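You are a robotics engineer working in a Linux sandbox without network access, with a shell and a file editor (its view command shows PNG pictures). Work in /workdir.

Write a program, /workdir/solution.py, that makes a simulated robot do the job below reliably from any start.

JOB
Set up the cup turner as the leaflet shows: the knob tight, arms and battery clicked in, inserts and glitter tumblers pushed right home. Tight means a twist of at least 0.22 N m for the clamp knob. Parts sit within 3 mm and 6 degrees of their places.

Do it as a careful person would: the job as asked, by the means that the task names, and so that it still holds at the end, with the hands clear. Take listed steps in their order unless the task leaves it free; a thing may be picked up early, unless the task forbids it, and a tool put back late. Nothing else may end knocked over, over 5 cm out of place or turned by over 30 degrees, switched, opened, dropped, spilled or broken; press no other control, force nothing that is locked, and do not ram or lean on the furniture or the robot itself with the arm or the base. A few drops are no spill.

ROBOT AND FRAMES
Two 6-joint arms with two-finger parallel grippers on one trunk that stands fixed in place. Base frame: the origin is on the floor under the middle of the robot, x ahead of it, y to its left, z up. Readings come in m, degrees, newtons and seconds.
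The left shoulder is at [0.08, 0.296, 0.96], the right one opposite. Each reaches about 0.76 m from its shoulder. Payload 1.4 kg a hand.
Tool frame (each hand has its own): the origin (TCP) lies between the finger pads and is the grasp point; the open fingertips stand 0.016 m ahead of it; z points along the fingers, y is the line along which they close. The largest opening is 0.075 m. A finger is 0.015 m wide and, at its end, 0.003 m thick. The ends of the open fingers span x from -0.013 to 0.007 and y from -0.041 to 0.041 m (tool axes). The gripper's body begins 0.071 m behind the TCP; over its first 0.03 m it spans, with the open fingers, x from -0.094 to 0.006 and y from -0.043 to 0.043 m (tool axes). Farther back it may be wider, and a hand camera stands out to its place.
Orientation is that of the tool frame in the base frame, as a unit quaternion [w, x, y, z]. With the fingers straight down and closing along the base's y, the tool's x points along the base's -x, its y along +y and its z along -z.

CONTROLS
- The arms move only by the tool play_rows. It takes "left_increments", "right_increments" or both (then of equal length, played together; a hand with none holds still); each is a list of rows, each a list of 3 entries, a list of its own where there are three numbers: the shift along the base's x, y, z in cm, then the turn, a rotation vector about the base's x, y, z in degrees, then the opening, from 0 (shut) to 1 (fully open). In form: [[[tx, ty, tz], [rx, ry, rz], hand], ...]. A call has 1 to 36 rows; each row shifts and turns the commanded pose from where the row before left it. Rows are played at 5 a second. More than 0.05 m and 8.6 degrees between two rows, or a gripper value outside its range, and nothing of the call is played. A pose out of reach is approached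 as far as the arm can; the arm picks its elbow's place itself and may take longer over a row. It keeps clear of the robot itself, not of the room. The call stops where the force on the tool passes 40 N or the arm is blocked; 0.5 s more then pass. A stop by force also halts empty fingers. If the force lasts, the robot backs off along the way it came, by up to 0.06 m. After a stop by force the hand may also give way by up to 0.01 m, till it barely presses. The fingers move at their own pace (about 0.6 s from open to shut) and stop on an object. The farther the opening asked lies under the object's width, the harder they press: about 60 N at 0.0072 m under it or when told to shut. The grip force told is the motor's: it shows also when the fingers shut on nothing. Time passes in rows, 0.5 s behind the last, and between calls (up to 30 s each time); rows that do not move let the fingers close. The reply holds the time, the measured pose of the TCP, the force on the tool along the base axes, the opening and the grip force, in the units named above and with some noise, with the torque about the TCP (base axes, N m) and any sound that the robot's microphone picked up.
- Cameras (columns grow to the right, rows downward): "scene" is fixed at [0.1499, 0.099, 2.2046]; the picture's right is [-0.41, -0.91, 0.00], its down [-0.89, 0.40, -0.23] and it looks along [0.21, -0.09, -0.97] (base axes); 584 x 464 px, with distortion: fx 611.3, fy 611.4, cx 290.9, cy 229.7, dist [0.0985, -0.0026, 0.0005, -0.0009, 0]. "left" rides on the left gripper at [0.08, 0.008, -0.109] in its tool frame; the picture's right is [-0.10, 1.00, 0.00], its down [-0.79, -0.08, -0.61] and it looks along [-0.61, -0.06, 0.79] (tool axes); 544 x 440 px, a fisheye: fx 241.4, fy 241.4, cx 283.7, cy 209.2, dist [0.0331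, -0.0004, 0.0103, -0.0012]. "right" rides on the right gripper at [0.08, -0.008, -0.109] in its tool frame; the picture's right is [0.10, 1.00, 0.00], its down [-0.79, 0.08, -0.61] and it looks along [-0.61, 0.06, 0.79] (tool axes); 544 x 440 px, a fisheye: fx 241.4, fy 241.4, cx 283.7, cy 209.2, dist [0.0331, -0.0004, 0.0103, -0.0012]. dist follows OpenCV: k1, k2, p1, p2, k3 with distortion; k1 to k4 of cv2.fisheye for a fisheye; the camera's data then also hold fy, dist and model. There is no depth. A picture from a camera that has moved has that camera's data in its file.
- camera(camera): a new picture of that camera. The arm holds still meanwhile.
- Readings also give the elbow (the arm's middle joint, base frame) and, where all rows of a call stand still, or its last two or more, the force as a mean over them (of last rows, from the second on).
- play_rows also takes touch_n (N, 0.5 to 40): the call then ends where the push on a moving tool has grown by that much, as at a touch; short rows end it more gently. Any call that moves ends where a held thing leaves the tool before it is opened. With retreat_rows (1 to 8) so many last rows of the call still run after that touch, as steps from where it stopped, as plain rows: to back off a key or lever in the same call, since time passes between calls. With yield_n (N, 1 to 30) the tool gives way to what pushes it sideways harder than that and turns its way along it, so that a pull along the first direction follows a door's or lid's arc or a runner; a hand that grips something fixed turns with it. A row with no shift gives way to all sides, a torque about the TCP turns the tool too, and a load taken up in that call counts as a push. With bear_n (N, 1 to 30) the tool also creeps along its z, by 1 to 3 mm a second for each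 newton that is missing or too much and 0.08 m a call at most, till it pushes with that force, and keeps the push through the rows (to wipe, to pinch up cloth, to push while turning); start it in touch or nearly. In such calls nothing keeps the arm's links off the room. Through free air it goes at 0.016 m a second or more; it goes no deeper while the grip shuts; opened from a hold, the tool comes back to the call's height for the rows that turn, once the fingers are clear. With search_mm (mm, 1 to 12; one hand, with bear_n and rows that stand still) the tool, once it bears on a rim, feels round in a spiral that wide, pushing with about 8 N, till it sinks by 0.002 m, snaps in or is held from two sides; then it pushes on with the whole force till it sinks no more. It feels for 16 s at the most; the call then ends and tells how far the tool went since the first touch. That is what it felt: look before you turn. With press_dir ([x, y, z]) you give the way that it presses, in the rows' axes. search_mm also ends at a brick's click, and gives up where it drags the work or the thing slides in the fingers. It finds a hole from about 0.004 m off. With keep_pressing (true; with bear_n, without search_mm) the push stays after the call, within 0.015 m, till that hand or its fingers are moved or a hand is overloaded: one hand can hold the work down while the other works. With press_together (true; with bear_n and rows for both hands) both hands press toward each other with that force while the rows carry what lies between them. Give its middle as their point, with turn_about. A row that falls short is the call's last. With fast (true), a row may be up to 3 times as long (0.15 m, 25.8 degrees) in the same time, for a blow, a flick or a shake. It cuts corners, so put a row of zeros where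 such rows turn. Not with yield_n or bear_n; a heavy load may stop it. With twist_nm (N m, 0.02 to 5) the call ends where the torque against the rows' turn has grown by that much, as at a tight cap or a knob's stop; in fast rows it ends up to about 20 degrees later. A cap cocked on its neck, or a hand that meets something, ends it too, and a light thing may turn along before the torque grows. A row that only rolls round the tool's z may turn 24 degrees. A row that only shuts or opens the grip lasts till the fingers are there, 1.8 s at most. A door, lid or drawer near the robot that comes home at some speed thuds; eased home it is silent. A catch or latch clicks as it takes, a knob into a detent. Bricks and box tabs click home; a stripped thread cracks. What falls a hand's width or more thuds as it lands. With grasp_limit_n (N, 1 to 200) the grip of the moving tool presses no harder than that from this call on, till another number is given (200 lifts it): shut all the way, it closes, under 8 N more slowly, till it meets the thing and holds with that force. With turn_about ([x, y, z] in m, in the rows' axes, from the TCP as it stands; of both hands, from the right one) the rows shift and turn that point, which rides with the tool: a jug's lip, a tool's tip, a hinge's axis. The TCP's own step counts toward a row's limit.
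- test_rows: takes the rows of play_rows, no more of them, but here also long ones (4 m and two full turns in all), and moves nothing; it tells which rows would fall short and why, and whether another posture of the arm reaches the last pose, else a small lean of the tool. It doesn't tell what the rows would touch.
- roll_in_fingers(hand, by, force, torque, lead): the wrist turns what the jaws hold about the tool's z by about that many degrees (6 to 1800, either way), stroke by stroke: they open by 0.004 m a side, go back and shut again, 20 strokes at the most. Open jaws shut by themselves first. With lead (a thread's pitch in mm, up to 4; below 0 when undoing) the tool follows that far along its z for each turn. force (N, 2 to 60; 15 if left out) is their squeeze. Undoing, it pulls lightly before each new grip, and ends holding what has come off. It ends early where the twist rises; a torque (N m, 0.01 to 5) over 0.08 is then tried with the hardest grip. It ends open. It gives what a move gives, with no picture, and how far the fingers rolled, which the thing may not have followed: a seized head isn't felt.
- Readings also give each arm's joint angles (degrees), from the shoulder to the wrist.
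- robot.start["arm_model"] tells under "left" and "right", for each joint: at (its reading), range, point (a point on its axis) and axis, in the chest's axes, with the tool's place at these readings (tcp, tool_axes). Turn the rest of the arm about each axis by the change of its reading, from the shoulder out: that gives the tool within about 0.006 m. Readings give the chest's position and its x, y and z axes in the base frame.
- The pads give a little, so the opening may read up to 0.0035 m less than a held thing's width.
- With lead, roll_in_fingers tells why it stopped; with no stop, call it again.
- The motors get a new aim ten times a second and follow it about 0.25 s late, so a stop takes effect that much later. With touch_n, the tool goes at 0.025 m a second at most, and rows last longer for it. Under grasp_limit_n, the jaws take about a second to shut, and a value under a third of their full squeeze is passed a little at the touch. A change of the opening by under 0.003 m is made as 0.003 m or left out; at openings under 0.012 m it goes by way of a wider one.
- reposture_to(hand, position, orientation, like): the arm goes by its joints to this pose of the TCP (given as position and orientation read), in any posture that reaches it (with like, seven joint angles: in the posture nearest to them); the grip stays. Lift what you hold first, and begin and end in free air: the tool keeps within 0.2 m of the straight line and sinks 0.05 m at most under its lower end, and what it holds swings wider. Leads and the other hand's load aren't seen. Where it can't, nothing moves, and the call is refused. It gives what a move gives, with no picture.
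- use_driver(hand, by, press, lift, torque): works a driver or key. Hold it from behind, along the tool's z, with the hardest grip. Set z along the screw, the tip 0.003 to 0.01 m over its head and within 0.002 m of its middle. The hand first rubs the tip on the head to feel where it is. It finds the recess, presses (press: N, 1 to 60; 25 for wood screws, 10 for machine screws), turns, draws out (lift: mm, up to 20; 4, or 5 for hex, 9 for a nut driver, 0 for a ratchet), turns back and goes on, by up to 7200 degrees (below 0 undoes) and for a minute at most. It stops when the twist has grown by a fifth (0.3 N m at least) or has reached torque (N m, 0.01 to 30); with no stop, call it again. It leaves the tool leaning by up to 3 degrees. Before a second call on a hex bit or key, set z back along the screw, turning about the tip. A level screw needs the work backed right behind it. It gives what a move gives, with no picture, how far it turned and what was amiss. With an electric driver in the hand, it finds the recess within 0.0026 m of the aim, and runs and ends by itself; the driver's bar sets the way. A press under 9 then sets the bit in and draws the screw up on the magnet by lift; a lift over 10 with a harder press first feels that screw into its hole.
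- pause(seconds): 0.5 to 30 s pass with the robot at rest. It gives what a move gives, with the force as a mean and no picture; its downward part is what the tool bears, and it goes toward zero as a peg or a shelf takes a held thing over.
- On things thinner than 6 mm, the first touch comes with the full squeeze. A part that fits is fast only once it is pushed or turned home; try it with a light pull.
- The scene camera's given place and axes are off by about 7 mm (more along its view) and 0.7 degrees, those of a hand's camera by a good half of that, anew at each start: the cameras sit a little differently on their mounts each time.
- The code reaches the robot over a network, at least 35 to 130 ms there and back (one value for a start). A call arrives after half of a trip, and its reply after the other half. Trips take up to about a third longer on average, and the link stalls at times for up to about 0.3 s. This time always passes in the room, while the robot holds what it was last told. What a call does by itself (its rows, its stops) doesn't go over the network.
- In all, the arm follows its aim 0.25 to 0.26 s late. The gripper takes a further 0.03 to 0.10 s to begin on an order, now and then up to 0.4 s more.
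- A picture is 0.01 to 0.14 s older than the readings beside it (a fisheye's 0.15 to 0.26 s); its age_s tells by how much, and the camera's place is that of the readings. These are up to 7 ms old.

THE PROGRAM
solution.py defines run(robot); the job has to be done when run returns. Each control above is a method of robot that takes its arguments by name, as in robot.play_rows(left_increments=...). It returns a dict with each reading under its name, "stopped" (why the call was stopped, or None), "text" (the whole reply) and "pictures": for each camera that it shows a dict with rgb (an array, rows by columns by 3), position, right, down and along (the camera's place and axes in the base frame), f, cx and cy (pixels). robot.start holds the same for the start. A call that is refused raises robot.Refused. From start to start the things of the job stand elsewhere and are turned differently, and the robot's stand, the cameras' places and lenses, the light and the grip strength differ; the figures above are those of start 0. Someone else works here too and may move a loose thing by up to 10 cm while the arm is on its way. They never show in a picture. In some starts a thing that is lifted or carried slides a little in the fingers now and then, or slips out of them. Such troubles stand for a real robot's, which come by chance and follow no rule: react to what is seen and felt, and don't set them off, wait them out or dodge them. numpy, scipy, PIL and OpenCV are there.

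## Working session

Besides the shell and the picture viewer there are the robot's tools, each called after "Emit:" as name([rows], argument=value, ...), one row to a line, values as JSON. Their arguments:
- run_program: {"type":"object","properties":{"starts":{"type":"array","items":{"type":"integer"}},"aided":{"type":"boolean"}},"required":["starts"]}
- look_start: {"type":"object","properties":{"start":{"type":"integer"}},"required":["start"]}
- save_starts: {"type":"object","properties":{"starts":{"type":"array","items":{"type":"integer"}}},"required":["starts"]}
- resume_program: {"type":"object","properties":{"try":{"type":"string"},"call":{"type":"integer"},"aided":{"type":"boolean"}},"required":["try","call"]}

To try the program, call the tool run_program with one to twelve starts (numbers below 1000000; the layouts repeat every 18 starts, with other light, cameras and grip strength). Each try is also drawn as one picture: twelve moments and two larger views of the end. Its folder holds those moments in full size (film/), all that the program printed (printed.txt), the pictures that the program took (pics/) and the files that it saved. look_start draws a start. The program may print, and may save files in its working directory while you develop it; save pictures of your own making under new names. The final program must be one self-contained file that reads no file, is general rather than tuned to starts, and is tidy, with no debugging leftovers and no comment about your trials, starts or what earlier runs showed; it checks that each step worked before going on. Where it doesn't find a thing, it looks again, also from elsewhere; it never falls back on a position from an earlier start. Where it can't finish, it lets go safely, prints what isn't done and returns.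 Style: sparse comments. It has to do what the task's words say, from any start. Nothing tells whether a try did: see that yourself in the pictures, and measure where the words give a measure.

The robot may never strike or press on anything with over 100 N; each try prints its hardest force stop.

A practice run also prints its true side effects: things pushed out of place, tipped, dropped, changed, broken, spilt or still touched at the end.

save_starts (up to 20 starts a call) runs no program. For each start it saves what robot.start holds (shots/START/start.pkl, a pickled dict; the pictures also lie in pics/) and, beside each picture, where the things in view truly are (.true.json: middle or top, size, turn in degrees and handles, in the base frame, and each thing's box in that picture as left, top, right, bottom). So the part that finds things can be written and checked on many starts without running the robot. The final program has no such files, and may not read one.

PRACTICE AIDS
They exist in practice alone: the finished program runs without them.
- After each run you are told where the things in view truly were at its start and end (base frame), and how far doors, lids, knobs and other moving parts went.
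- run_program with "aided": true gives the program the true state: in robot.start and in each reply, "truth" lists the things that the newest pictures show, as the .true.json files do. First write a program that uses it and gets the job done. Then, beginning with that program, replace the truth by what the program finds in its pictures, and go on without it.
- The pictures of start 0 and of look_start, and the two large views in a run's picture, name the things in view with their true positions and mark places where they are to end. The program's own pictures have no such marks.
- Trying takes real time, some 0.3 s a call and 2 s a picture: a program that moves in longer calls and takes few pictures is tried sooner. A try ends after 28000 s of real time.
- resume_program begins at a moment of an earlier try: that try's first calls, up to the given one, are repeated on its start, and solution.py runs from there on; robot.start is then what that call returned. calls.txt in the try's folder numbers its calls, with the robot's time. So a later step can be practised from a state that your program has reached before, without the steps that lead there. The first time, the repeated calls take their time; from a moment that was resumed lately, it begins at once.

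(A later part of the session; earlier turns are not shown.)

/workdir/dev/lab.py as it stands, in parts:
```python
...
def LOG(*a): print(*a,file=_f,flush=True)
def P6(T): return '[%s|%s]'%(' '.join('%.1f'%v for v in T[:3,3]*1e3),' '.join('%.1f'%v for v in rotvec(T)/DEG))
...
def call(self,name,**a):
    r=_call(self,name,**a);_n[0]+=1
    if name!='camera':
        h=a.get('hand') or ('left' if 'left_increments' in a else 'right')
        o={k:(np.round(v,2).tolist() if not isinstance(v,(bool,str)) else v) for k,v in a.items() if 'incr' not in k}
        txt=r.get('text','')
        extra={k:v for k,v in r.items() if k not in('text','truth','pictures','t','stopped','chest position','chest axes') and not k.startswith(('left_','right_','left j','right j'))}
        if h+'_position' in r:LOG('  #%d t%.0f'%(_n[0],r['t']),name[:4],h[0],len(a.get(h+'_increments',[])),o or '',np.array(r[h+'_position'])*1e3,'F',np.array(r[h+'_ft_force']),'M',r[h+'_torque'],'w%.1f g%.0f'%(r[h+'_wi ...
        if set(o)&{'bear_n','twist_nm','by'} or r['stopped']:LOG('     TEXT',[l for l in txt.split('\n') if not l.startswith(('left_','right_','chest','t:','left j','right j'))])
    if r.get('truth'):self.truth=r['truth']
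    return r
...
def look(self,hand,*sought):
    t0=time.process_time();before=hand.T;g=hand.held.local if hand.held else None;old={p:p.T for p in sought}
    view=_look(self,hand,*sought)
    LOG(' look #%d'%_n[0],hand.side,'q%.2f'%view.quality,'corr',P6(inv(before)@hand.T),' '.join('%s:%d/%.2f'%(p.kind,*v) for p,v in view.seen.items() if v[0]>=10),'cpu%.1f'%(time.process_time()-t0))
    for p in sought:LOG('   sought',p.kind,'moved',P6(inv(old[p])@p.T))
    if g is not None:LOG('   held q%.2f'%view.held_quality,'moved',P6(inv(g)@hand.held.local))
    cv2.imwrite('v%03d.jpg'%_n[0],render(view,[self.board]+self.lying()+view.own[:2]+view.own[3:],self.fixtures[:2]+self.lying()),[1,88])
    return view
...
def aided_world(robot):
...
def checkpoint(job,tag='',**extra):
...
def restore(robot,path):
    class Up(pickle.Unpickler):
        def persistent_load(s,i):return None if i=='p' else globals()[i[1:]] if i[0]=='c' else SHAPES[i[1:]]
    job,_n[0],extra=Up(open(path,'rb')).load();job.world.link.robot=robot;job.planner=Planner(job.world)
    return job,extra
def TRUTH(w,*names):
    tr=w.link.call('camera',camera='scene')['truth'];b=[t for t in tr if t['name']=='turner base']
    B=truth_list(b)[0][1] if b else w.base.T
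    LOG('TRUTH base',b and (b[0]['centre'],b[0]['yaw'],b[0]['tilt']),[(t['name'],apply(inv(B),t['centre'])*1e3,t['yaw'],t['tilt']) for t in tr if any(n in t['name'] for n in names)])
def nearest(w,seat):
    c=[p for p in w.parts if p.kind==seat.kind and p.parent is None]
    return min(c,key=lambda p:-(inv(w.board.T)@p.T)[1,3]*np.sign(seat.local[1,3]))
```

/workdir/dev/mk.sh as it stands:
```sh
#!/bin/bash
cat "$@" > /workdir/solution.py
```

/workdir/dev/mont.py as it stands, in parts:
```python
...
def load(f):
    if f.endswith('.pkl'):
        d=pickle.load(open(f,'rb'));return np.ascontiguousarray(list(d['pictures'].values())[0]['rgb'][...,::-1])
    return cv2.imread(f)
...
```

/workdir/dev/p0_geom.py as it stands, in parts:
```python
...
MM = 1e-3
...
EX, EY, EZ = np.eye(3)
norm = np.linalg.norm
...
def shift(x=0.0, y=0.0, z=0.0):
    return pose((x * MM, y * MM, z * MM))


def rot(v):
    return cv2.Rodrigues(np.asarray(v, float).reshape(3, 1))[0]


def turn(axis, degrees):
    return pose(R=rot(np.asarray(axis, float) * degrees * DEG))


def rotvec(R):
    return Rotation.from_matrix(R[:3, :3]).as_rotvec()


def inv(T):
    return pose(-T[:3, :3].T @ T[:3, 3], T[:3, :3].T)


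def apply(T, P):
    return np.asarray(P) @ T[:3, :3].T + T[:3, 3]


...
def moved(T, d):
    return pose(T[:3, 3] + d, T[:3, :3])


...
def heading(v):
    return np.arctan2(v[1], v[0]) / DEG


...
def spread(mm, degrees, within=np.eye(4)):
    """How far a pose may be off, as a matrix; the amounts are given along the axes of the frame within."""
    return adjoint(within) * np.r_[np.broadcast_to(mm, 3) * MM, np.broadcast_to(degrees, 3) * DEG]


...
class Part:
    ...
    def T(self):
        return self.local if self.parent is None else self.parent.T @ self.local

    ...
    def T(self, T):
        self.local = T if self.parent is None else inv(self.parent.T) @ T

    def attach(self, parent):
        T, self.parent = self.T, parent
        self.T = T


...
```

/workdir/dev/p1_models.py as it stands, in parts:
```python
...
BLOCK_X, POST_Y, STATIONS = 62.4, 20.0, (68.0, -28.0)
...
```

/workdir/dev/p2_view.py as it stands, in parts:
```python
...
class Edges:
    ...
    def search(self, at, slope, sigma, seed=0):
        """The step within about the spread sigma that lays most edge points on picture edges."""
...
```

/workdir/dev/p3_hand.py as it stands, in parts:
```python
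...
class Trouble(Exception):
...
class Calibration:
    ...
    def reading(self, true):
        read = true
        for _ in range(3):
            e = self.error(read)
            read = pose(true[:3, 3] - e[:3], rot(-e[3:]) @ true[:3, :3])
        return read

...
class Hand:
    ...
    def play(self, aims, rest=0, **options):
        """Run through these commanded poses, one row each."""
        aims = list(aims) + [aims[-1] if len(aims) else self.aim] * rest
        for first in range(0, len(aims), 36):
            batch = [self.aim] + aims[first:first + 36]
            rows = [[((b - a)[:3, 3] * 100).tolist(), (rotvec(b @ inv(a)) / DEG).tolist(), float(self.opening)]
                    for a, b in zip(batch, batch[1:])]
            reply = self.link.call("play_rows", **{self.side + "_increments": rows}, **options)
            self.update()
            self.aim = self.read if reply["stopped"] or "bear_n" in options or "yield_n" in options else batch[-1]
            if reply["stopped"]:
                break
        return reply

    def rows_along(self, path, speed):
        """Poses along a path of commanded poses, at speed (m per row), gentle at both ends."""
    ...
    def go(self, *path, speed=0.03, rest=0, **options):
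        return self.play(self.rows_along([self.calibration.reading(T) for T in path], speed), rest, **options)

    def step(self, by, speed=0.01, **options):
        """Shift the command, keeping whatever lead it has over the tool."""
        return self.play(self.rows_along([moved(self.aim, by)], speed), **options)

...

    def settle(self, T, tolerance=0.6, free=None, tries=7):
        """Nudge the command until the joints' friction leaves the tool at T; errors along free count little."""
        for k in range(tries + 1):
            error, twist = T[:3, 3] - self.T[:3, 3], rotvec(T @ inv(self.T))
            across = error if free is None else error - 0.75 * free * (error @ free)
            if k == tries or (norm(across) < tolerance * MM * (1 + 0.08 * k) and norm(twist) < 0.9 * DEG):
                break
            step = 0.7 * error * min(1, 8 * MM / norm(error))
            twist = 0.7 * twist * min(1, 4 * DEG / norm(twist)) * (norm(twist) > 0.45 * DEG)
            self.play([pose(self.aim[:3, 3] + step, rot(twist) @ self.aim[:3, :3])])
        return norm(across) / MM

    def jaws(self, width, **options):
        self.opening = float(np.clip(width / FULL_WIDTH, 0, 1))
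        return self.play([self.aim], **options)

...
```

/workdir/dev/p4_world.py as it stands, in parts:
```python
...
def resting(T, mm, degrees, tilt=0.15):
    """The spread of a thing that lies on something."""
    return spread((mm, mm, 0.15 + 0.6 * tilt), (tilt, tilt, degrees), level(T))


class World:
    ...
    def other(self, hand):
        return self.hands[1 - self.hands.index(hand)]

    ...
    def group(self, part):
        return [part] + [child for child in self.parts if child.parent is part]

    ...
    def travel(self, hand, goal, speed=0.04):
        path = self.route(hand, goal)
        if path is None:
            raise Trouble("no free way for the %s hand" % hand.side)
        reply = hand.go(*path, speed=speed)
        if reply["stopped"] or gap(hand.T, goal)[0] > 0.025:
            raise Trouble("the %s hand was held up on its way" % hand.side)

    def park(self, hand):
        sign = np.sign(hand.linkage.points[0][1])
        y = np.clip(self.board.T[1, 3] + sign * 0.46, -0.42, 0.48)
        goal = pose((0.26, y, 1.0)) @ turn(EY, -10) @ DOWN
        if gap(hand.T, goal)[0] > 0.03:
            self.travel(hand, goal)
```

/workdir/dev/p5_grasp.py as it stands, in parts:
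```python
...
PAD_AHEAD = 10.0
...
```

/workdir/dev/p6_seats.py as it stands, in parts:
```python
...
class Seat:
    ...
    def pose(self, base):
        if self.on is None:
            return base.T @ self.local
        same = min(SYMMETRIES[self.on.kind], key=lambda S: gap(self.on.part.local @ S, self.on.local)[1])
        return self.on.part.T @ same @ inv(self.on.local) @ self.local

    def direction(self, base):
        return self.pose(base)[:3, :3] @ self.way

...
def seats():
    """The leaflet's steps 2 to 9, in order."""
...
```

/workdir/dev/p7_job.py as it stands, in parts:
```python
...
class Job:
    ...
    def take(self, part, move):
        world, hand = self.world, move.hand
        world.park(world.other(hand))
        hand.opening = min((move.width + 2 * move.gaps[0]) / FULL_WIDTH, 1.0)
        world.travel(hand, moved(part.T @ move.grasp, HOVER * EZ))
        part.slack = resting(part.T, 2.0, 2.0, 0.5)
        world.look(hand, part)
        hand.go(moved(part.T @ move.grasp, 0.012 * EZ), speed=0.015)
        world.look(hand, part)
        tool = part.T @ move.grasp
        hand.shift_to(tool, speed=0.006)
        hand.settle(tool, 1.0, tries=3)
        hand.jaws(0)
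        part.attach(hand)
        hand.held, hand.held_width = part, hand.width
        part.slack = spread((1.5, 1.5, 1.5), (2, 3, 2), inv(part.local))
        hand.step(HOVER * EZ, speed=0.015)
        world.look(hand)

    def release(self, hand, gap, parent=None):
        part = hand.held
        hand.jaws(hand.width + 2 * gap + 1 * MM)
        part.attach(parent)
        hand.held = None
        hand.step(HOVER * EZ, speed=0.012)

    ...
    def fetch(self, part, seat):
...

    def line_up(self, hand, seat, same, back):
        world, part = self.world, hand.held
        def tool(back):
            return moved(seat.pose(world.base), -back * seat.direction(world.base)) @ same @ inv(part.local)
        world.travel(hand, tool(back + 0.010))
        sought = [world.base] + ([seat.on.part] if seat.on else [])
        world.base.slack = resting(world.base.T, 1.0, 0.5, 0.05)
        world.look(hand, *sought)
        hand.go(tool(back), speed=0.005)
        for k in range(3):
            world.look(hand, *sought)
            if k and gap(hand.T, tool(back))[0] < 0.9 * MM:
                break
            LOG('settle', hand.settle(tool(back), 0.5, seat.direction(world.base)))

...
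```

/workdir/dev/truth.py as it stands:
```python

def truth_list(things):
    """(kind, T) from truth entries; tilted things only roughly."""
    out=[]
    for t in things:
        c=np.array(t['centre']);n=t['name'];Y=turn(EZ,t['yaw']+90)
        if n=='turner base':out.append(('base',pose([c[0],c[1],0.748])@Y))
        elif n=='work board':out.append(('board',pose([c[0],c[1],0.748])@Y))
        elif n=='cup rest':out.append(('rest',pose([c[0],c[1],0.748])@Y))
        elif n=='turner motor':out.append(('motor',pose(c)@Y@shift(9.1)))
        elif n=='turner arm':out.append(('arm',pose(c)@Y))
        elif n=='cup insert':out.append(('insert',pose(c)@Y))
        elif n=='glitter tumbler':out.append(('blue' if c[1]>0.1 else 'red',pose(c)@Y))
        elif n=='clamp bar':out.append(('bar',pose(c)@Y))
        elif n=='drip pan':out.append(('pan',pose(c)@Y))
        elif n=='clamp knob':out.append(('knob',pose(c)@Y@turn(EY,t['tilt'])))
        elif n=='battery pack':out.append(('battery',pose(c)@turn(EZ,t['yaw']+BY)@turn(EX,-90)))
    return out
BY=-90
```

Emit:
run_program(starts=[1,21], aided=true)

```text
start 1: the program ran to its end; ended at 426 s after 330 calls; force stops 0; side effects: none; picture: runs/010_start1/film.png
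truly, at the start (base frame, m): turner base middle [0.382, 0.047, 0.807], turned -90.0 degrees; turner motor middle [0.446, 0.233, 0.779], turned -90.0 degrees; drip pan middle [0.319, 0.454, 0.756], turned 38.0 degrees; cup insert middle [0.278, 0.324, 0.778], turned -90.0 degrees; glitter tumbler middle [0.394, -0.231, 0.783], turned -90.0 degrees; turner motor middle [0.433, -0.121, 0.779], turned 0.0 degrees; drip pan middle [0.377, -0.326, 0.756], turned -104.0 degrees; cup insert middle [0.283, -0.232, 0.778], turned -90.0 degrees; glitter tumbler middle [0.389, 0.325, 0.783], turned -90.0 degrees; clamp bar middle [0.221, 0.107, 0.753], turned 88.0 degrees; turner arm middle [0.293, 0.218, 0.76], turned -90.0 degrees; turner arm middle [0.296, -0.125, 0.76], turned -90.0 degrees; clamp knob middle [0.2, -0.107, 0.758], turned 155.0 degrees; battery pack middle [0.502, -0.329, 0.763], turned 9.0 degrees; cup rest middle [0.349, -0.231, 0.753], turned -90.0 degrees; work board middle [0.367, 0.047, 0.744], turned -90.0 degrees
truly, at the end (base frame, m): turner base middle [0.382, 0.047, 0.807], turned -90.0 degrees; turner motor middle [0.446, 0.233, 0.779], turned -90.0 degrees; drip pan middle [0.319, 0.454, 0.756], turned 38.0 degrees; cup insert middle [0.278, 0.324, 0.778], turned -90.0 degrees; glitter tumbler middle [0.394, -0.231, 0.783], turned -90.0 degrees; turner motor middle [0.433, -0.121, 0.779], turned 0.0 degrees; drip pan middle [0.377, -0.326, 0.756], turned -104.0 degrees; cup insert middle [0.283, -0.232, 0.778], turned -90.0 degrees; glitter tumbler middle [0.389, 0.325, 0.783], turned -90.0 degrees; clamp bar middle [0.221, 0.107, 0.753], turned 88.0 degrees; turner arm middle [0.293, 0.218, 0.76], turned -90.0 degrees; turner arm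 middle [0.296, -0.125, 0.76], turned -90.0 degrees; clamp knob middle [0.2, -0.107, 0.758], turned 155.0 degrees; battery pack middle [0.502, -0.329, 0.763], turned 9.0 degrees; work board middle [0.367, 0.047, 0.744], turned -90.0 degrees; cup rest middle [0.349, -0.231, 0.753], turned -90.0 degrees

start 21: the program ran to its end; ended at 437 s after 330 calls; force stops 0; side effects: none; picture: runs/010_start21/film.png
truly, at the start (base frame, m): turner base middle [0.528, 0.016, 0.807], turned -91.0 degrees; turner motor middle [0.597, 0.2, 0.779], turned -91.0 degrees; drip pan middle [0.37, 0.386, 0.756], turned 97.0 degrees; cup insert middle [0.431, 0.295, 0.778], turned -91.0 degrees; glitter tumbler middle [0.534, -0.262, 0.783], turned -91.0 degrees; turner motor middle [0.576, -0.154, 0.779], turned -1.0 degrees; drip pan middle [0.373, -0.36, 0.756], turned -95.0 degrees; cup insert middle [0.423, -0.261, 0.778], turned -91.0 degrees; glitter tumbler middle [0.542, 0.294, 0.783], turned -91.0 degrees; clamp bar middle [0.384, 0.063, 0.753], turned -91.0 degrees; turner arm middle [0.443, 0.189, 0.76], turned -91.0 degrees; turner arm middle [0.438, -0.155, 0.76], turned -91.0 degrees; clamp knob middle [0.322, -0.132, 0.755], turned 82.0 degrees; battery pack middle [0.331, -0.237, 0.761], turned 179.0 degrees; work board middle [0.513, 0.016, 0.744], turned -91.0 degrees; cup rest middle [0.489, -0.262, 0.753], turned -91.0 degrees
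truly, at the end (base frame, m): turner base middle [0.528, 0.016, 0.807], turned -91.0 degrees; turner motor middle [0.597, 0.2, 0.779], turned -91.0 degrees; drip pan middle [0.37, 0.386, 0.756], turned 97.0 degrees; cup insert middle [0.431, 0.295, 0.778], turned -91.0 degrees; glitter tumbler middle [0.534, -0.262, 0.783], turned -91.0 degrees; turner motor middle [0.576, -0.154, 0.779], turned -1.0 degrees; drip pan middle [0.373, -0.36, 0.756], turned -95.0 degrees; cup insert middle [0.423, -0.261, 0.778], turned -91.0 degrees; glitter tumbler middle [0.542, 0.294, 0.783], turned -91.0 degrees; clamp bar middle [0.384, 0.063, 0.753], turned -91.0 degrees; turner arm middle [0.443, 0.189, 0.76], turned -91.0 degrees; turner arm middle [0.438, -0.155, 0.76], turned -91.0 degrees; clamp knob middle [0.322, -0.132, 0.755], turned 82.0 degrees; battery pack middle [0.331, -0.237, 0.761], turned 179.0 degrees; work board middle [0.513, 0.016, 0.744], turned -91.0 degrees; cup rest middle [0.497, 0.294, 0.753], turned -91.0 degrees
```

```bash
cd /workdir; python3 - <<'E'
import pickle,glob,numpy as np
np.set_printoptions(precision=2,suppress=True,linewidth=200)
for f in sorted(glob.glob('runs/010_*/o.pkl')):
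    o=pickle.load(open(f,'rb'))
    for ax in (2,0):
        for m in 'BDCE':
            E=np.array([e for mm,w,e in o if mm==m and abs(w[ax])>.5])
            print(f[5:16],'ax',ax,m,'rms lat',np.sqrt((E[...,:3]**2).sum(-1).mean(0)),'last',np.linalg.norm(E[:,-1,:3],axis=1),'along',E[:,-2,3].round(1))
E
```

```text
010_start1/ ax 2 B rms lat [1.56 1.64 0.82 1.09 0.99 0.93] last [0.37 1.43 0.33 1.06 0.94] along [-1.   0.7 -0.6 -1.3 -0.6]
010_start1/ ax 2 D rms lat [1.54 0.69 0.93 0.75 0.9  0.85] last [0.73 0.66 0.71 0.32 1.44] along [-0.2  0.1 -0.7  0.2 -0.7]
010_start1/ ax 2 C rms lat [0.86 0.66 0.71 0.7  0.54 0.54 1.19] last [2.03 0.75 0.85 0.93 0.91] along [ 0.8  0.6  0.3 -0.4 -0.7]
010_start1/ ax 2 E rms lat [0.87 0.61 0.61 0.88 0.59 0.48 0.83 0.91 0.46 0.89] last [1.18 0.84 0.58 0.68 1.05] along [-0.1 -0.7  0.9  1.2 -0.2]
010_start1/ ax 0 B rms lat [1.79 1.16 0.95 0.64 1.31 1.07] last [0.49 1.56 1.17 0.98 0.86] along [ 0.7  0.4  0.3 -0.2  1. ]
010_start1/ ax 0 D rms lat [2.55 1.01 0.84 0.85 0.91 1.11] last [0.45 1.22 1.04 0.59 1.76] along [ 0.9 -1.  -0.3 -0.2 -1.3]
010_start1/ ax 0 C rms lat [0.77 0.93 0.72 0.84 0.58 0.8  0.82] last [0.45 0.21 0.49 1.61 0.52] along [-0.1  0.5 -0.2  1.2  0.5]
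010_start1/ ax 0 E rms lat [0.98 0.83 0.72 0.49 0.71 0.68 0.59 0.79 0.5  0.77] last [1.26 0.49 0.64 0.69 0.5 ] along [ 0.2  0.7 -0.3 -0.2 -0. ]
010_start21 ax 2 B rms lat [2.31 1.17 0.83 1.02 0.82 0.91] last [0.08 0.97 1.65 0.62 0.32] along [-1.1  0.2  0.6  0.6 -0.7]
010_start21 ax 2 D rms lat [3.05 1.18 0.67 0.71 0.82 1.06] last [1.42 1.27 0.87 0.89 0.67] along [ 0.3 -0.1 -0.8  1.3 -0. ]
010_start21 ax 2 C rms lat [0.76 0.54 0.59 0.59 0.54 0.79 0.89] last [0.45 1.01 1.27 0.09 1.07] along [ 0.6  0.1 -0.4  1.6  0.5]
010_start21 ax 2 E rms lat [1.26 0.55 0.8  0.48 0.5  0.69 0.59 0.83 0.57 0.72] last [1.15 0.36 0.68 0.27 0.78] along [-1.   1.   0.6 -0.5 -1.9]
010_start21 ax 0 B rms lat [4.01 1.21 1.03 0.92 0.62 0.73] last [0.51 0.55 0.52 1.   0.93] along [-0.1 -0.   1.   0.4 -0.1]
010_start21 ax 0 D rms lat [3.64 1.15 0.96 1.01 1.05 1.11] last [0.69 0.88 1.09 0.71 1.8 ] along [-1.5 -0.1  0.  -0.9 -0.5]
010_start21 ax 0 C rms lat [2.12 1.1  0.85 0.88 0.65 0.66 0.72] last [0.39 0.69 0.34 1.16 0.7 ] along [0.8 0.3 1.1 0.2 0.9]
010_start21 ax 0 E rms lat [2.26 1.6  0.8  0.5  0.89 0.65 0.78 1.   0.59 1.14] last [0.76 0.99 1.72 1.06 0.9 ] along [-1.   0.5 -0.4  0.7  0.3]
```

```bash
cd /workdir
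python3 - <<'E'
s=open('/workdir/dev/p3_hand.py').read()
old=s[s.index('    def settle(self, T'):s.index('    def jaws(')]
s=s.replace(old,'''    def creep(self, T, way, marks):
        """Come up to T along way by these marks (mm short of it), steering by the readings against the friction."""
        for left in marks:
            error = T[:3, 3] - way * left * MM - self.T[:3, 3]
            along = way * (error @ way)
            aim = pose(self.aim[:3, 3] + 0.9 * along + 0.7 * (error - along),
                       rot(0.6 * rotvec(T @ inv(self.T))) @ self.aim[:3, :3])
            reply = self.play(self.rows_along([aim], 0.012))
            if reply["stopped"]:
                raise Trouble("the %s hand met something" % self.side)

    def relax(self):
        self.play(self.rows_along([self.read], 0.006))

''')
s=s.replace('''            self.aim = self.read if reply["stopped"] or "bear_n" in options or "yield_n" in options else batch[-1]
            if reply["stopped"]:
                break
''','''            self.aim = self.read if reply["stopped"] else batch[-1]
            if reply["stopped"]:
                break
''')
open('/workdir/dev/p3_hand.py','w').write(s)
s=open('/workdir/dev/p7_job.py').read()
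old=s[s.index('        hand.go(moved(part.T @ move.grasp, 0.012'):s.index('        hand.jaws(0)')]
s=s.replace(old,'''        hand.creep(part.T @ move.grasp, -EZ, (35, 22, 12))
        world.look(hand, part)
        hand.creep(part.T @ move.grasp, -EZ, (5, 1.5, 0))
''')
old=s[s.index('    def line_up('):]
s=s.replace(old,'''    def line_up(self, hand, seat, aim):
        """Bring the held part to aim (given in its seat's frame), looking on the way."""
        world, part = self.world, hand.held
        way = seat.direction(world.base)

        def tool():
            return seat.pose(world.base) @ aim @ inv(part.local)

        world.travel(hand, moved(tool(), -0.016 * way))
        sought = [world.base] + ([seat.on.part] if seat.on else [])
        world.base.slack = resting(world.base.T, 1.0, 0.5, 0.05)
        world.look(hand, *sought)
        hand.creep(tool(), way, (12, 9, 6.5))
        world.look(hand, *sought)
        hand.creep(tool(), way, (4.5, 3, 1.5, 0))

    def offset(self, hand, seat, same):
        return inv(seat.pose(self.world.base) @ same) @ hand.held.T

    def corner_in(self, hand, seat, same, size):
        """Dip one corner into the pocket, draw it into the pocket's corner and stand the part up there."""
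        part, base = hand.held, self.world.base
        toward = -np.sign((inv(seat.pose(base)) @ hand.T)[:3, 2] * (1, 1, 0) + (1e-3, 1e-3, 0))
        toward = np.array([1, -np.sign(seat.local[1, 3] - POST_Y * MM), 0])
        corner = pose((toward - EZ) * size / 2 * MM)

        def tipped(degrees, inside, depth):
            lean = turn(np.cross(EZ, toward), degrees)
            return pose((seat.engaged - depth * MM) * EZ - toward * inside * MM) @ corner @ lean @ inv(corner) @ same

        self.line_up(hand, seat, tipped(6, 2, -2))
        LOG('OFF', P6(inv(tipped(6, 2, -2)) @ same @ self.offset(hand, seat, same)))
        start = hand.aim @ inv(hand.read)
        path = [tipped(6, 2, 5), tipped(6, -3.5, 5), tipped(3, -3.5, 5), tipped(0, -3, 6), tipped(0, -1.5, 9), tipped(0, 0, 12)]
        aims = [start @ hand.calibration.reading(seat.pose(base) @ T @ inv(part.local)) for T in path]
        for a in aims:
            hand.play(hand.rows_along([a], 0.003))
            LOG('OFF', P6(self.offset(hand, seat, same)))
''')
open('/workdir/dev/p7_job.py','w').write(s)
E
cat > tmp/e6.py <<'E'

def run(robot):
    w=aided_world(robot);L,R=w.hands;base=w.base;job=Job(w)
    for h,sg in ((L,1),(R,-1)):
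        w.park(w.other(h))
        for p,yaw,tilt in [((0.30,0.2,0.97),-20,15),((0.36,0.22,0.92),20,25),((0.36,0.1,0.95),-40,20)]:
            w.travel(h,tool((p[0],p[1]*sg+0.03,p[2]),yaw*sg,tilt));w.look(h)
    for seat in job.seats[:4]:
        part=nearest(w,seat);move=job.fetch(part,seat);h=move.hand
        same=inv(seat.pose(base))@move.place.T;same[:3,3]=0
        def off():
            o=job.offset(h,seat,same);LOG('OFF',P6(o));return o[2,3]*1e3
        if seat.kind=='motor':
            job.corner_in(h,seat,same,np.array([49.6,46,62]))
        else:
            job.line_up(h,seat,pose((seat.engaged+0.0015)*EZ)@same);off()
            checkpoint(job,seat.kind,side=h.side,same=same)
            if seat.kind=='knob':break
            h.step(-0.005*EZ,speed=0.003)
            if off()>seat.engaged*1e3-1.8:
                h.play([h.aim],bear_n=8,search_mm=3,press_dir=[0,0,-1])
        h.step(-(off()+2)*MM*EZ,speed=0.004);off();h.relax()
        job.release(h,move.gaps[1],base);seat.part=part;part.local=seat.local@same;part.slack=spread(1,1.5);w.look(h,base,part)
        TRUTH(w,seat.kind)
E
sed -i 's/{k:v for k,v in r.items() if k not in(/{k:v for k,v in r.items() if not k.startswith(("stopped","the left tool","the right tool")) and k not in(/' dev/lab.py
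cat > dev/show.py <<'E'
import sys,re
f=sys.argv[1];a=int(sys.argv[2]) if len(sys.argv)>2 else 0;b=int(sys.argv[3]) if len(sys.argv)>3 else 10**6
lvl=int(sys.argv[4]) if len(sys.argv)>4 else 0
n=0;pend=None
for l in open(f if f.endswith('txt') else f+'/log.txt'):
    m=re.search(r'#(\d+)',l)
    if m:n=int(m.group(1))
    if a<=n<=b:
        l=l.rstrip()
        l=re.sub(r'; the commanded pose (is now the measured one|now lies on the row.s line, as far along as the tool got)','',l).replace('the force on the tool changed by as much as was asked','TOUCH').replace('np.float64','').replace('array','')
        if l.startswith('     TEXT'):
            l=re.sub(r",? ?['\"]stopped in row[^\]]*",'',l)
            if l.endswith('[]'):continue
        if l.startswith(' look') and lvl<2:l=re.sub(r' (board|rest):\S+','',l);l=re.sub(r' \w+:\d+/0\.(4[5-9]|[5-9]\d)','',l);l=re.sub(r' \w+:\d\d?/\S+| cpu\S+','',l)
        if l.startswith('  #') and lvl<2 and 'twist' not in l:l=re.sub(r' M \[[^\]]*\]','',l)
        l=re.sub(r' +',' ',l)[:420]
        if lvl==0:
            if l.startswith((' look',' sought',' held')):continue
            if l.startswith(' #') and '{' not in l and 'stopped' not in l:pend=l;continue
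            if l.startswith('OFF') and pend:l=l+'  <'+re.sub(r' t\d+ play . \d+ \[[^\]]*\]','',pend);pend=None
        print(l)
E
dev/mk.sh dev/p[0-7]*.py dev/truth.py dev/lab.py tmp/e6.py
```

```text
(no output)
```

Emit:
run_program(starts=[15], aided=true)

```text
start 15: the program ran to its end; ended at 178 s after 147 calls; force stops 0; side effects: turner knob is still touched; picture: runs/011_start15/film.png
truly, at the start (base frame, m): turner base middle [0.433, 0.044, 0.807], turned -89.0 degrees; turner motor middle [0.494, 0.231, 0.779], turned -89.0 degrees; drip pan middle [0.434, 0.434, 0.756], turned -51.0 degrees; cup insert middle [0.325, 0.32, 0.778], turned -89.0 degrees; glitter tumbler middle [0.45, -0.233, 0.783], turned -89.0 degrees; turner motor middle [0.487, -0.123, 0.779], turned 1.0 degrees; drip pan middle [0.39, -0.374, 0.756], turned 3.0 degrees; cup insert middle [0.339, -0.236, 0.778], turned -89.0 degrees; glitter tumbler middle [0.436, 0.322, 0.783], turned -89.0 degrees; clamp bar middle [0.287, 0.086, 0.753], turned -89.0 degrees; turner arm middle [0.341, 0.214, 0.76], turned -89.0 degrees; turner arm middle [0.35, -0.13, 0.76], turned -89.0 degrees; clamp knob middle [0.311, -0.071, 0.758], turned 97.0 degrees; battery pack middle [0.245, -0.147, 0.761], turned -179.0 degrees; work board middle [0.418, 0.044, 0.744], turned -89.0 degrees; cup rest middle [0.405, -0.234, 0.753], turned -89.0 degrees
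truly, at the end (base frame, m): turner base middle [0.433, 0.044, 0.807], turned -89.0 degrees; turner motor middle [0.484, 0.113, 0.811], turned -88.0 degrees; drip pan middle [0.434, 0.434, 0.756], turned -51.0 degrees; cup insert middle [0.325, 0.32, 0.778], turned -89.0 degrees; glitter tumbler middle [0.45, -0.233, 0.783], turned -89.0 degrees; turner motor middle [0.486, 0.018, 0.811], turned -89.0 degrees; drip pan middle [0.39, -0.374, 0.756], turned 3.0 degrees; cup insert middle [0.339, -0.236, 0.778], turned -89.0 degrees; glitter tumbler middle [0.436, 0.322, 0.783], turned -89.0 degrees; clamp bar middle [0.495, 0.065, 0.847], turned -89.0 degrees; turner arm middle [0.341, 0.214, 0.76], turned -89.0 degrees; turner arm middle [0.35, -0.13, 0.76], turned -89.0 degrees; clamp knob middle [0.493, 0.067, 0.877], turned 120.0 degrees; battery pack middle [0.245, -0.147, 0.761], turned -179.0 degrees; work board middle [0.418, 0.044, 0.744], turned -89.0 degrees; turner leaflet middle [0.758, 0.024, 0.873], turned -84.0 degrees
```

```bash
cd /workdir; python3 dev/show.py runs/011_start15 25
```

```text
MOVE motor 5.33622287238216 [('left', (0.046), ((0.008), (0.005)))]
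OFF [-0.4 0.3 -0.3|0.1 -0.0 0.1]  < #48 F [ 4.9 -3.1 -1. ] w45.6 g57
OFF [2.2 -1.3 15.8|6.0 5.7 0.0]  < #49 F [ 3.8 -3.4 -0.7] w45.6 g57
OFF [3.4 -4.6 15.2|6.5 6.8 -0.2]  < #50 F [-6.8 3.3 -2.3] w45.6 g57
OFF [2.7 -2.2 12.0|3.7 3.7 -0.2]  < #51 F [ 9.7 -4.8 -1.5] w45.6 g57
OFF [1.1 -0.6 8.7|0.8 0.6 -0.2]  < #52 F [ 2.9 -1.9 -1.4] w45.6 g57
OFF [0.8 -0.3 6.3|0.6 0.4 -0.1]  < #53 F [ 3.9 -1.7 -1.4] w45.6 g57
OFF [0.9 0.4 2.9|0.2 0.0 -0.1]  < #54 F [ 4.4 -1.7 -1.7] w45.6 g57
OFF [0.9 0.4 2.9|0.2 0.0 -0.1]
OFF [0.9 0.8 0.6|0.2 0.0 -0.0]  < #55 F [-2.3 0.8 -0.6] w45.6 g57
TRUTH base ([0.433, 0.044, 0.807], -89.0, 0) [('turner motor', ([52.2, 68.1, 63. ]), -88.0, 90), ('turner motor', ([ 51.1, -167.9, 31. ]), 1.0, 90)]
MOVE motor 5.507007190367791 [('right', (0.046), ((0.008), (0.005)))]
OFF [-0.7 -0.4 -2.0|-0.1 0.3 -0.1]  < #83 F [ 2.3 2. -2. ] w45.6 g57
OFF [1.5 2.1 16.4|-5.8 5.9 -0.1]  < #84 F [-0.6 -1.4 -1.7] w45.6 g57
OFF [3.9 5.1 15.0|-6.1 6.3 0.2]  < #85 F [ 3.5 2.8 -0.9] w45.6 g57
OFF [2.2 2.3 9.5|-4.1 3.5 0.1]  < #86 F [-6.7 -6.2 -4.5] w45.6 g58
OFF [0.7 0.1 6.8|-0.9 0.3 0.2]  < #87 F [ 4.3 3.9 -1.7] w45.6 g57
OFF [0.4 -0.2 3.7|-0.6 -0.1 0.3]  < #88 F [ 3.2 3.7 -1.8] w45.6 g57
OFF [-0.2 -1.1 1.5|-0.3 -0.3 0.3]  < #89 F [ 4.3 4. -2.2] w45.6 g57
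OFF [-0.2 -1.1 1.5|-0.3 -0.3 0.3]
OFF [0.0 -1.4 0.4|-0.3 -0.4 0.2]  < #90 F [5. 5.1 2.7] w45.6 g57
TRUTH base ([0.433, 0.044, 0.807], -89.0, 0) [('turner motor', ([52.2, 68.1, 63. ]), -88.0, 90), ('turner motor', ([ 52.5, -26.9, 63. ]), -89.0, 90)]
MOVE bar 5.6364763988833735 [('left', (0.0274), ((0.008), (0.008)))]
OFF [0.1 -0.5 9.9|-0.1 -0.3 -0.2]  < #118 F [ 0. 0.3 -0.6] w27.2 g57
CHECKPOINT 118 bar
OFF [0.6 -0.7 5.1|-0.1 -0.1 -0.3]  < #119 F [-0.9 0.5 0.5] w27.2 g57
OFF [0.6 -0.7 5.1|-0.1 -0.1 -0.3]
OFF [0.8 0.1 -0.4|-0.1 -0.1 -0.2]  < #120 F [ 7.3 -2.9 5. ] w27.2 g57
TRUTH base ([0.433, 0.044, 0.807], -89.0, 0) [('clamp bar', ([62.4, 19.9, 99. ]), -89.0, 0)]
MOVE knob 5.389371160738663 [('left', (0.0294), ((0.008), (0.008)))]
OFF [0.5 -0.7 14.2|0.0 0.1 -0.1]  < #147 F [ 4.4 -1.7 0.6] w32.8 g56
CHECKPOINT 147 knob
```

```bash
cd /workdir; cat > tmp/e8.py <<'E'

def run(robot):
    job,x=restore(robot,'/workdir/runs/011_start15/ck_147.pkl');w=job.world;L,R=w.hands;base=w.base;h=L;same=x['same'];seat=job.seats[3];part=h.held
    def off():
        o=inv(seat.pose(base))@part.T;LOG('OFF',P6(o),w.link.last['left_torque']);return o[2,3]*1e3
    h.step(-0.005*EZ,speed=0.003)
    if off()>11.8:
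        h.play([h.aim],bear_n=8,search_mm=3,press_dir=[0,0,-1]);off()
    TRUTH(w,'knob')
    def swing(deg,dz=0,speed=0.02,**o):
        c=pose(seat.pose(base)[:3,3]);A=h.T.copy();P=apply(A,np.array([0,0,PAD_AHEAD*MM]))
        A=moved(A,(c[:3,3]-P)*(1,1,0));n=int(abs(deg)/6)+1
        return h.go(*[moved(c@turn(EZ,deg*k/n)@inv(c)@A,EZ*dz*MM*k/n) for k in range(1,n+1)],speed=speed,**o)
    swing(-55,-2);off();TRUTH(w,'knob')
    for k in range(8):
        h.jaws(0.042);swing(120);h.jaws(0);r=swing(-120,-0.7,twist_nm=0.3);off();TRUTH(w,'knob')
        if r['stopped']:break
    h.jaws(0.042);h.step(0.04*EZ)
E
dev/mk.sh dev/p[0-7]*.py dev/truth.py dev/lab.py tmp/e8.py
```

```text
(no output)
```

Emit:
resume_program(try="011_start15", call=147, aided=true)

```text
start 15: the program ran to its end; ended at 239 s after 31 calls; force stops 0; side effects: none; picture: runs/012_start15/film.png
truly, at the start (base frame, m): turner base middle [0.433, 0.044, 0.807], turned -89.0 degrees; turner motor middle [0.494, 0.231, 0.779], turned -89.0 degrees; drip pan middle [0.434, 0.434, 0.756], turned -51.0 degrees; cup insert middle [0.325, 0.32, 0.778], turned -89.0 degrees; glitter tumbler middle [0.45, -0.233, 0.783], turned -89.0 degrees; turner motor middle [0.487, -0.123, 0.779], turned 1.0 degrees; drip pan middle [0.39, -0.374, 0.756], turned 3.0 degrees; cup insert middle [0.339, -0.236, 0.778], turned -89.0 degrees; glitter tumbler middle [0.436, 0.322, 0.783], turned -89.0 degrees; clamp bar middle [0.287, 0.086, 0.753], turned -89.0 degrees; turner arm middle [0.341, 0.214, 0.76], turned -89.0 degrees; turner arm middle [0.35, -0.13, 0.76], turned -89.0 degrees; clamp knob middle [0.311, -0.071, 0.758], turned 97.0 degrees; battery pack middle [0.245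, -0.147, 0.761], turned -179.0 degrees; work board middle [0.418, 0.044, 0.744], turned -89.0 degrees; cup rest middle [0.405, -0.234, 0.753], turned -89.0 degrees
truly, at the end (base frame, m): turner base middle [0.433, 0.044, 0.807], turned -89.0 degrees; turner motor middle [0.484, 0.114, 0.811], turned -88.0 degrees; drip pan middle [0.434, 0.434, 0.756], turned -51.0 degrees; cup insert middle [0.325, 0.32, 0.778], turned -89.0 degrees; glitter tumbler middle [0.45, -0.233, 0.783], turned -89.0 degrees; turner motor middle [0.486, 0.018, 0.811], turned -89.0 degrees; drip pan middle [0.39, -0.374, 0.756], turned 3.0 degrees; cup insert middle [0.339, -0.236, 0.778], turned -89.0 degrees; glitter tumbler middle [0.436, 0.322, 0.783], turned -89.0 degrees; clamp bar middle [0.494, 0.066, 0.847], turned -89.0 degrees; turner arm middle [0.341, 0.214, 0.76], turned -89.0 degrees; turner arm middle [0.35, -0.13, 0.76], turned -89.0 degrees; clamp knob middle [0.494, 0.066, 0.867], turned -49.0 degrees; battery pack middle [0.245, -0.147, 0.761], turned -179.0 degrees; work board middle [0.418, 0.044, 0.744], turned -89.0 degrees; turner leaflet middle [0.758, 0.024, 0.873], turned -84.0 degrees
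```

```bash
cd /workdir; python3 dev/show.py $(ls -d runs/012*) 25
```

```text
OFF [0.7 -0.4 11.4|0.4 -0.4 -150.5] [0.04, 0.07, 0.01]  < #148 F [ 2.3 -1. 0.5] w32.8 g57
TRUTH base ([0.433, 0.044, 0.807], -89.0, 0) [('clamp knob', ([ 61.4, 20.9, 127. ]), 120.0, 2)]
OFF [0.9 -0.4 10.1|-1.1 0.2 154.7] [0.03, -0.11, 0.04]  < #150 F [-6.9 2.3 -1.2] w32.8 g57
TRUTH base ([0.433, 0.044, 0.807], -89.0, 0) [('clamp knob', ([ 61.4, 19.9, 126. ]), 66.0, 2)]
 #155 t194 play l 18 {'twist_nm': 0.3} [492.8 67.7 885.8] F [-7.2 3.7 -0.1] M [0.05, 0.22, 0.1] w32.8 g57
OFF [1.5 -1.5 11.3|-1.1 0.5 155.2] [0.05, 0.22, 0.1]  < #154 F [ 2.8 -1.1 1.1] w32.8 g57
TRUTH base ([0.433, 0.044, 0.807], -89.0, 0) [('clamp knob', ([ 61.4, 20.9, 120. ]), -54.0, 0)]
 #160 t205 play l 18 {'twist_nm': 0.3} [492.7 67.4 886.3] F [ 1. -0.4 -0.1] M [0.08, 0.32, 0.08] w32.8 g57
OFF [1.3 -1.8 11.7|-0.5 0.5 155.0] [0.08, 0.32, 0.08]  < #159 F [-4.1 3. 0. ] w32.8 g57
TRUTH base ([0.433, 0.044, 0.807], -89.0, 0) [('clamp knob', ([ 61.4, 20.9, 120. ]), -174.0, 0)]
 #165 t216 play l 18 {'twist_nm': 0.3} [492.9 67.5 888.2] F [10.9 -5.1 2.5] M [0.08, 0.38, 0.03] w32.8 g57
OFF [1.5 -1.8 13.7|-0.9 1.4 155.1] [0.08, 0.38, 0.03]  < #164 F [ 3.6 -2. 2.1] w32.8 g57
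TRUTH base ([0.433, 0.044, 0.807], -89.0, 0) [('clamp knob', ([ 61.4, 20.9, 119. ]), 66.0, 0)]
 #170 t227 play l 18 {'twist_nm': 0.3} [493.3 69.3 889.7] F [ 7.1 -3.2 1.1] M [0.14, 0.0, 0.08] w32.8 g57
OFF [1.9 -0.0 15.2|0.1 1.1 155.2] [0.14, 0.0, 0.08]  < #169 F [-4.4 4.5 0.2] w32.8 g57
TRUTH base ([0.433, 0.044, 0.807], -89.0, 0) [('clamp knob', ([ 61.4, 20.9, 119. ]), -54.0, 0)]
 #175 t236 play l 18 {'twist_nm': 0.3} [491.4 69.4 896.1] F [ 0.1 -0.3 0.5] M [0.07, 0.04, 0.01] w0.0 g41 stopped in row 3 (left hand): the held thing left the tool
OFF [-1.8 4.1 21.2|0.3 -0.7 -99.1] [0.07, 0.04, 0.01]  < #174 F [-1.3 0.6 -0.3] w32.2 g57
TRUTH base ([0.433, 0.044, 0.807], -89.0, 0) [('clamp knob', ([ 61.4, 20.9, 119. ]), -49.0, 0)]
```

```bash
cd /workdir; cat > tmp/e8.py <<'E'

def run(robot):
    job,x=restore(robot,'/workdir/runs/011_start15/ck_147.pkl');w=job.world;L,R=w.hands;base=w.base;h=L;same=x['same'];seat=job.seats[3];part=h.held
    def off():
        o=inv(seat.pose(base))@h.T;LOG('OFF',P6(o),'yaw %.1f'%heading(-h.T[:3,0]),w.link.last['left_torque']);return o[2,3]*1e3
    h.step(-0.011*EZ,speed=0.003);off();TRUTH(w,'knob')
    G=part.local;c=seat.pose(base)@same;part.attach(base);h.held=None;z=5.5
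    def arc(a,b,z):
        n=int(abs(a-b)/6)+1
        return [c@shift(z=z)@turn(EZ,t)@inv(G) for t in np.linspace(a,b,n+1)[1:]]
    h.go(*arc(0,-60,z),speed=0.02)
    for k in range(24):
        h.opening=0.043/.075;h.go(*arc(-60,-60,z)*2,*arc(-60,60,z),speed=0.02);h.jaws(0);z=max(z-.3,0)
        r=h.go(*arc(60,-60,z),speed=0.02,twist_nm=0.2);off()
        if k%3==2 or r['stopped']:TRUTH(w,'knob')
        if r['stopped']:break
    LOG([t for t in w.link.truth if 'knob' in t['name']])
    part.local=seat.local@turn(EZ,heading(h.T[:3,1])+60);seat.part=part
    checkpoint(job,'knob stop',c=c,G=G,z=z)
    for k in range(14):
        P=pose(c[:3,3]);h.play([P@turn(EZ,-2)@inv(P)@h.aim],rest=2);off()
        if k%3==1:TRUTH(w,'knob')
    h.relax();h.jaws(0.042);h.step(0.04*EZ)
E
dev/mk.sh dev/p[0-7]*.py dev/truth.py dev/lab.py tmp/e8.py
```

```text
(no output)
```

Emit:
resume_program(try="011_start15", call=147, aided=true)

```text
start 15: the program ran to its end; ended at 389 s after 85 calls; force stops 0; side effects: none; picture: runs/013_start15/film.png
truly, at the start (base frame, m): turner base middle [0.433, 0.044, 0.807], turned -89.0 degrees; turner motor middle [0.494, 0.231, 0.779], turned -89.0 degrees; drip pan middle [0.434, 0.434, 0.756], turned -51.0 degrees; cup insert middle [0.325, 0.32, 0.778], turned -89.0 degrees; glitter tumbler middle [0.45, -0.233, 0.783], turned -89.0 degrees; turner motor middle [0.487, -0.123, 0.779], turned 1.0 degrees; drip pan middle [0.39, -0.374, 0.756], turned 3.0 degrees; cup insert middle [0.339, -0.236, 0.778], turned -89.0 degrees; glitter tumbler middle [0.436, 0.322, 0.783], turned -89.0 degrees; clamp bar middle [0.287, 0.086, 0.753], turned -89.0 degrees; turner arm middle [0.341, 0.214, 0.76], turned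 -89.0 degrees; turner arm middle [0.35, -0.13, 0.76], turned -89.0 degrees; clamp knob middle [0.311, -0.071, 0.758], turned 97.0 degrees; battery pack middle [0.245, -0.147, 0.761], turned -179.0 degrees; work board middle [0.418, 0.044, 0.744], turned -89.0 degrees; cup rest middle [0.405, -0.234, 0.753], turned -89.0 degrees
truly, at the end (base frame, m): turner base middle [0.433, 0.046, 0.807], turned -88.0 degrees; turner motor middle [0.485, 0.115, 0.811], turned -88.0 degrees; drip pan middle [0.434, 0.434, 0.756], turned -51.0 degrees; cup insert middle [0.325, 0.32, 0.778], turned -89.0 degrees; glitter tumbler middle [0.45, -0.233, 0.783], turned -89.0 degrees; turner motor middle [0.487, 0.019, 0.811], turned -88.0 degrees; drip pan middle [0.39, -0.374, 0.756], turned 3.0 degrees; cup insert middle [0.339, -0.236, 0.778], turned -89.0 degrees; glitter tumbler middle [0.436, 0.322, 0.783], turned -89.0 degrees; clamp bar middle [0.495, 0.067, 0.847], turned -89.0 degrees; turner arm middle [0.341, 0.214, 0.76], turned -89.0 degrees; turner arm middle [0.35, -0.13, 0.76], turned -89.0 degrees; clamp knob middle [0.495, 0.067, 0.862], turned 78.0 degrees; battery pack middle [0.245, -0.147, 0.761], turned -179.0 degrees; work board middle [0.418, 0.044, 0.744], turned -89.0 degrees; turner leaflet middle [0.758, 0.024, 0.873], turned -84.0 degrees
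```

```bash
cd /workdir; python3 dev/show.py $(ls -d runs/013*) 25 | grep -v "^ #.*0.2} .* g5[0-9] *$" | sed -e 's/^OFF \[\([^|]*\)|[^]]*\]/\1/' -e 's/(\[0.433, 0.044, 0.807\], /(/'
```

```text
-3.2 1.4 18.3 yaw -29.5 [-0.04, 0.03, 0.0]  < #148 F [-0.3 0.9 0.2] w32.8 g57
TRUTH base (-89.0, 0) [('clamp knob', ([ 61.4, 20.9, 120. ]), 121.0, 0)]
2.1 4.1 19.3 yaw -89.2 [0.05, -0.06, 0.05]  < #152 F [ 1.2 -1.2 1. ] w32.8 g56
1.7 3.3 19.0 yaw -89.2 [0.11, 0.04, 0.09]  < #155 F [-3.2 3.2 -0.6] w32.8 g58
1.6 3.5 18.6 yaw -88.9 [-0.03, -0.14, 0.1]  < #158 F [-2.5 1.6 0.3] w32.8 g57
TRUTH base ([0.433, 0.045, 0.807], -89.0, 0) [('clamp knob', ([ 61.4, 19.9, 119. ]), 62.0, 0)]
1.6 4.4 17.5 yaw -89.3 [0.02, -0.07, 0.05]  < #162 F [ 3. -1.9 2.3] w32.8 g57
2.0 5.2 17.0 yaw -89.0 [0.18, 0.04, 0.02]  < #165 F [ 5.7 -3.2 1.2] w32.8 g57
1.8 4.6 16.6 yaw -89.1 [0.07, 0.09, 0.08]  < #168 F [ 2.6 -1.9 1. ] w32.8 g58
TRUTH base ([0.433, 0.045, 0.807], -88.0, 0) [('clamp knob', ([ 61.7, 18.9, 118. ]), 64.0, 0)]
1.2 3.8 17.2 yaw -89.1 [-0.05, -0.08, 0.1]  < #172 F [-0.2 0.6 1.1] w32.8 g57
2.2 5.0 16.4 yaw -89.2 [0.1, -0.02, 0.07]  < #175 F [-5.6 3.7 -0.7] w32.8 g57
1.8 4.2 15.6 yaw -89.1 [0.02, -0.15, 0.09]  < #178 F [-2.9 3.3 0.6] w32.8 g57
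TRUTH base ([0.433, 0.045, 0.807], -88.0, 0) [('clamp knob', ([ 61.7, 19.9, 117. ]), 66.0, 0)]
1.8 3.7 16.3 yaw -89.1 [-0.02, -0.08, 0.07]  < #182 F [-1.1 1.2 0.4] w32.8 g57
2.3 4.9 16.0 yaw -89.2 [0.05, -0.44, 0.06]  < #185 F [-2.1 1. 0.2] w32.5 g57
2.3 5.6 15.3 yaw -89.2 [0.01, -0.43, 0.05]  < #188 F [-2.6 2. 0. ] w32.5 g56
TRUTH base ([0.433, 0.045, 0.807], -88.0, 0) [('clamp knob', ([ 62.7, 19.8, 116. ]), 69.0, 0)]
2.4 5.3 14.7 yaw -89.5 [-0.02, -0.48, 0.01]  < #192 F [ 2.4 -1.7 1.3] w32.5 g57
2.2 4.9 14.7 yaw -89.4 [0.09, -0.12, 0.07]  < #195 F [ 8.9 -4.9 3.9] w32.5 g57
2.2 5.5 14.3 yaw -89.0 [0.2, -0.32, 0.01]  < #198 F [-4.4 3.8 -0.5] w32.2 g57
TRUTH base ([0.433, 0.045, 0.807], -88.0, 0) [('clamp knob', ([ 62.7, 19.8, 115. ]), 73.0, 0)]
2.1 4.5 13.5 yaw -89.2 [0.07, -0.36, 0.05]  < #202 F [ 6.8 -3.9 1.3] w32.2 g56
2.3 5.9 12.7 yaw -89.3 [0.13, -0.22, 0.09]  < #205 F [-4.3 3.7 0.5] w32.2 g57
 #209 t368 play l 18 {'twist_nm': 0.2} [493.5 70.9 874.9] F [ 5.3 -2.3 1.8] M [-0.08, -0.46, -0.1] w28.8 g57 stopped in row 17 (left hand): the torque grew by the amount asked
1.9 6.4 13.7 yaw -78.3 [-0.08, -0.46, -0.1]  < #208 F [ 4.5 -2.9 1.5] w31.4 g56
TRUTH base ([0.433, 0.046, 0.807], -88.0, 0) [('clamp knob', ([ 62.7, 18.8, 114. ]), 103.0, 0)]
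[{'name': 'clamp knob', 'centre': [0.495, 0.067, 0.862], 'size': [0.034, 0.029, 0.021], 'yaw': 103.0, 'tilt': 0, 'foot_top_z': [0.852, 0.873]}]
CHECKPOINT 210 knob stop
1.6 5.7 13.4 yaw -78.7 [-0.1, -0.54, 0.14]  < #211 F [-3.3 1.2 -0.2] w28.8 g56
1.8 5.6 13.6 yaw -80.2 [-0.1, -0.49, 0.2]  < #212 F [-7.2 2.4 0.3] w28.8 g56
TRUTH base ([0.433, 0.046, 0.807], -88.0, 0) [('clamp knob', ([ 62.7, 18.8, 114. ]), 101.0, 0)]
2.4 6.0 13.6 yaw -82.3 [-0.05, -0.48, 0.18]  < #214 F [-7.2 2.8 0. ] w28.8 g56
2.6 6.1 13.6 yaw -84.2 [-0.15, -0.5, 0.2]  < #215 F [-7.4 2.6 -0.2] w28.8 g57
2.4 6.7 13.6 yaw -86.1 [0.01, -0.49, 0.24]  < #216 F [-3.5 0.7 0.6] w28.8 g56
TRUTH base ([0.433, 0.046, 0.807], -88.0, 0) [('clamp knob', ([ 62.7, 18.8, 114. ]), 95.0, 0)]
2.6 6.7 13.8 yaw -88.1 [0.15, -0.52, 0.18]  < #218 F [ 0.6 -1.2 0.1] w28.8 g56
2.5 6.6 13.7 yaw -89.9 [-0.03, -0.43, 0.21]  < #219 F [-7.2 2.3 0.1] w28.8 g56
3.1 6.3 13.9 yaw -91.9 [-0.09, -0.54, 0.26]  < #220 F [ 3.8 -2. 2.6] w28.8 g56
TRUTH base ([0.433, 0.046, 0.807], -88.0, 0) [('clamp knob', ([ 62.7, 18.8, 114. ]), 89.0, 0)]
3.9 6.1 13.7 yaw -93.7 [-0.1, -0.51, 0.3]  < #222 F [-8. 2.4 0.1] w28.8 g56
3.9 6.1 13.8 yaw -95.6 [-0.12, -0.47, 0.3]  < #223 F [-7.4 1.7 0.7] w28.8 g56
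3.0 5.6 13.6 yaw -97.5 [0.25, 0.16, 0.26]  < #224 F [ 3.2 -2.5 1.7] w28.8 g57
TRUTH base ([0.433, 0.046, 0.807], -88.0, 0) [('clamp knob', ([ 62.7, 18.8, 114. ]), 84.0, 0)]
3.2 5.8 13.6 yaw -98.9 [0.21, 0.23, 0.3]  < #226 F [ 5.8 -3.8 1.4] w28.8 g56
3.6 5.6 13.4 yaw -101.0 [-0.19, -0.48, 0.36]  < #227 F [-6.8 2.4 0.4] w28.8 g56
3.9 5.4 13.5 yaw -102.9 [-0.08, -0.44, 0.39]  < #228 F [-7.4 2.3 0.5] w28.8 g56
TRUTH base ([0.433, 0.046, 0.807], -88.0, 0) [('clamp knob', ([ 62.7, 18.8, 114. ]), 78.0, 0)]
```

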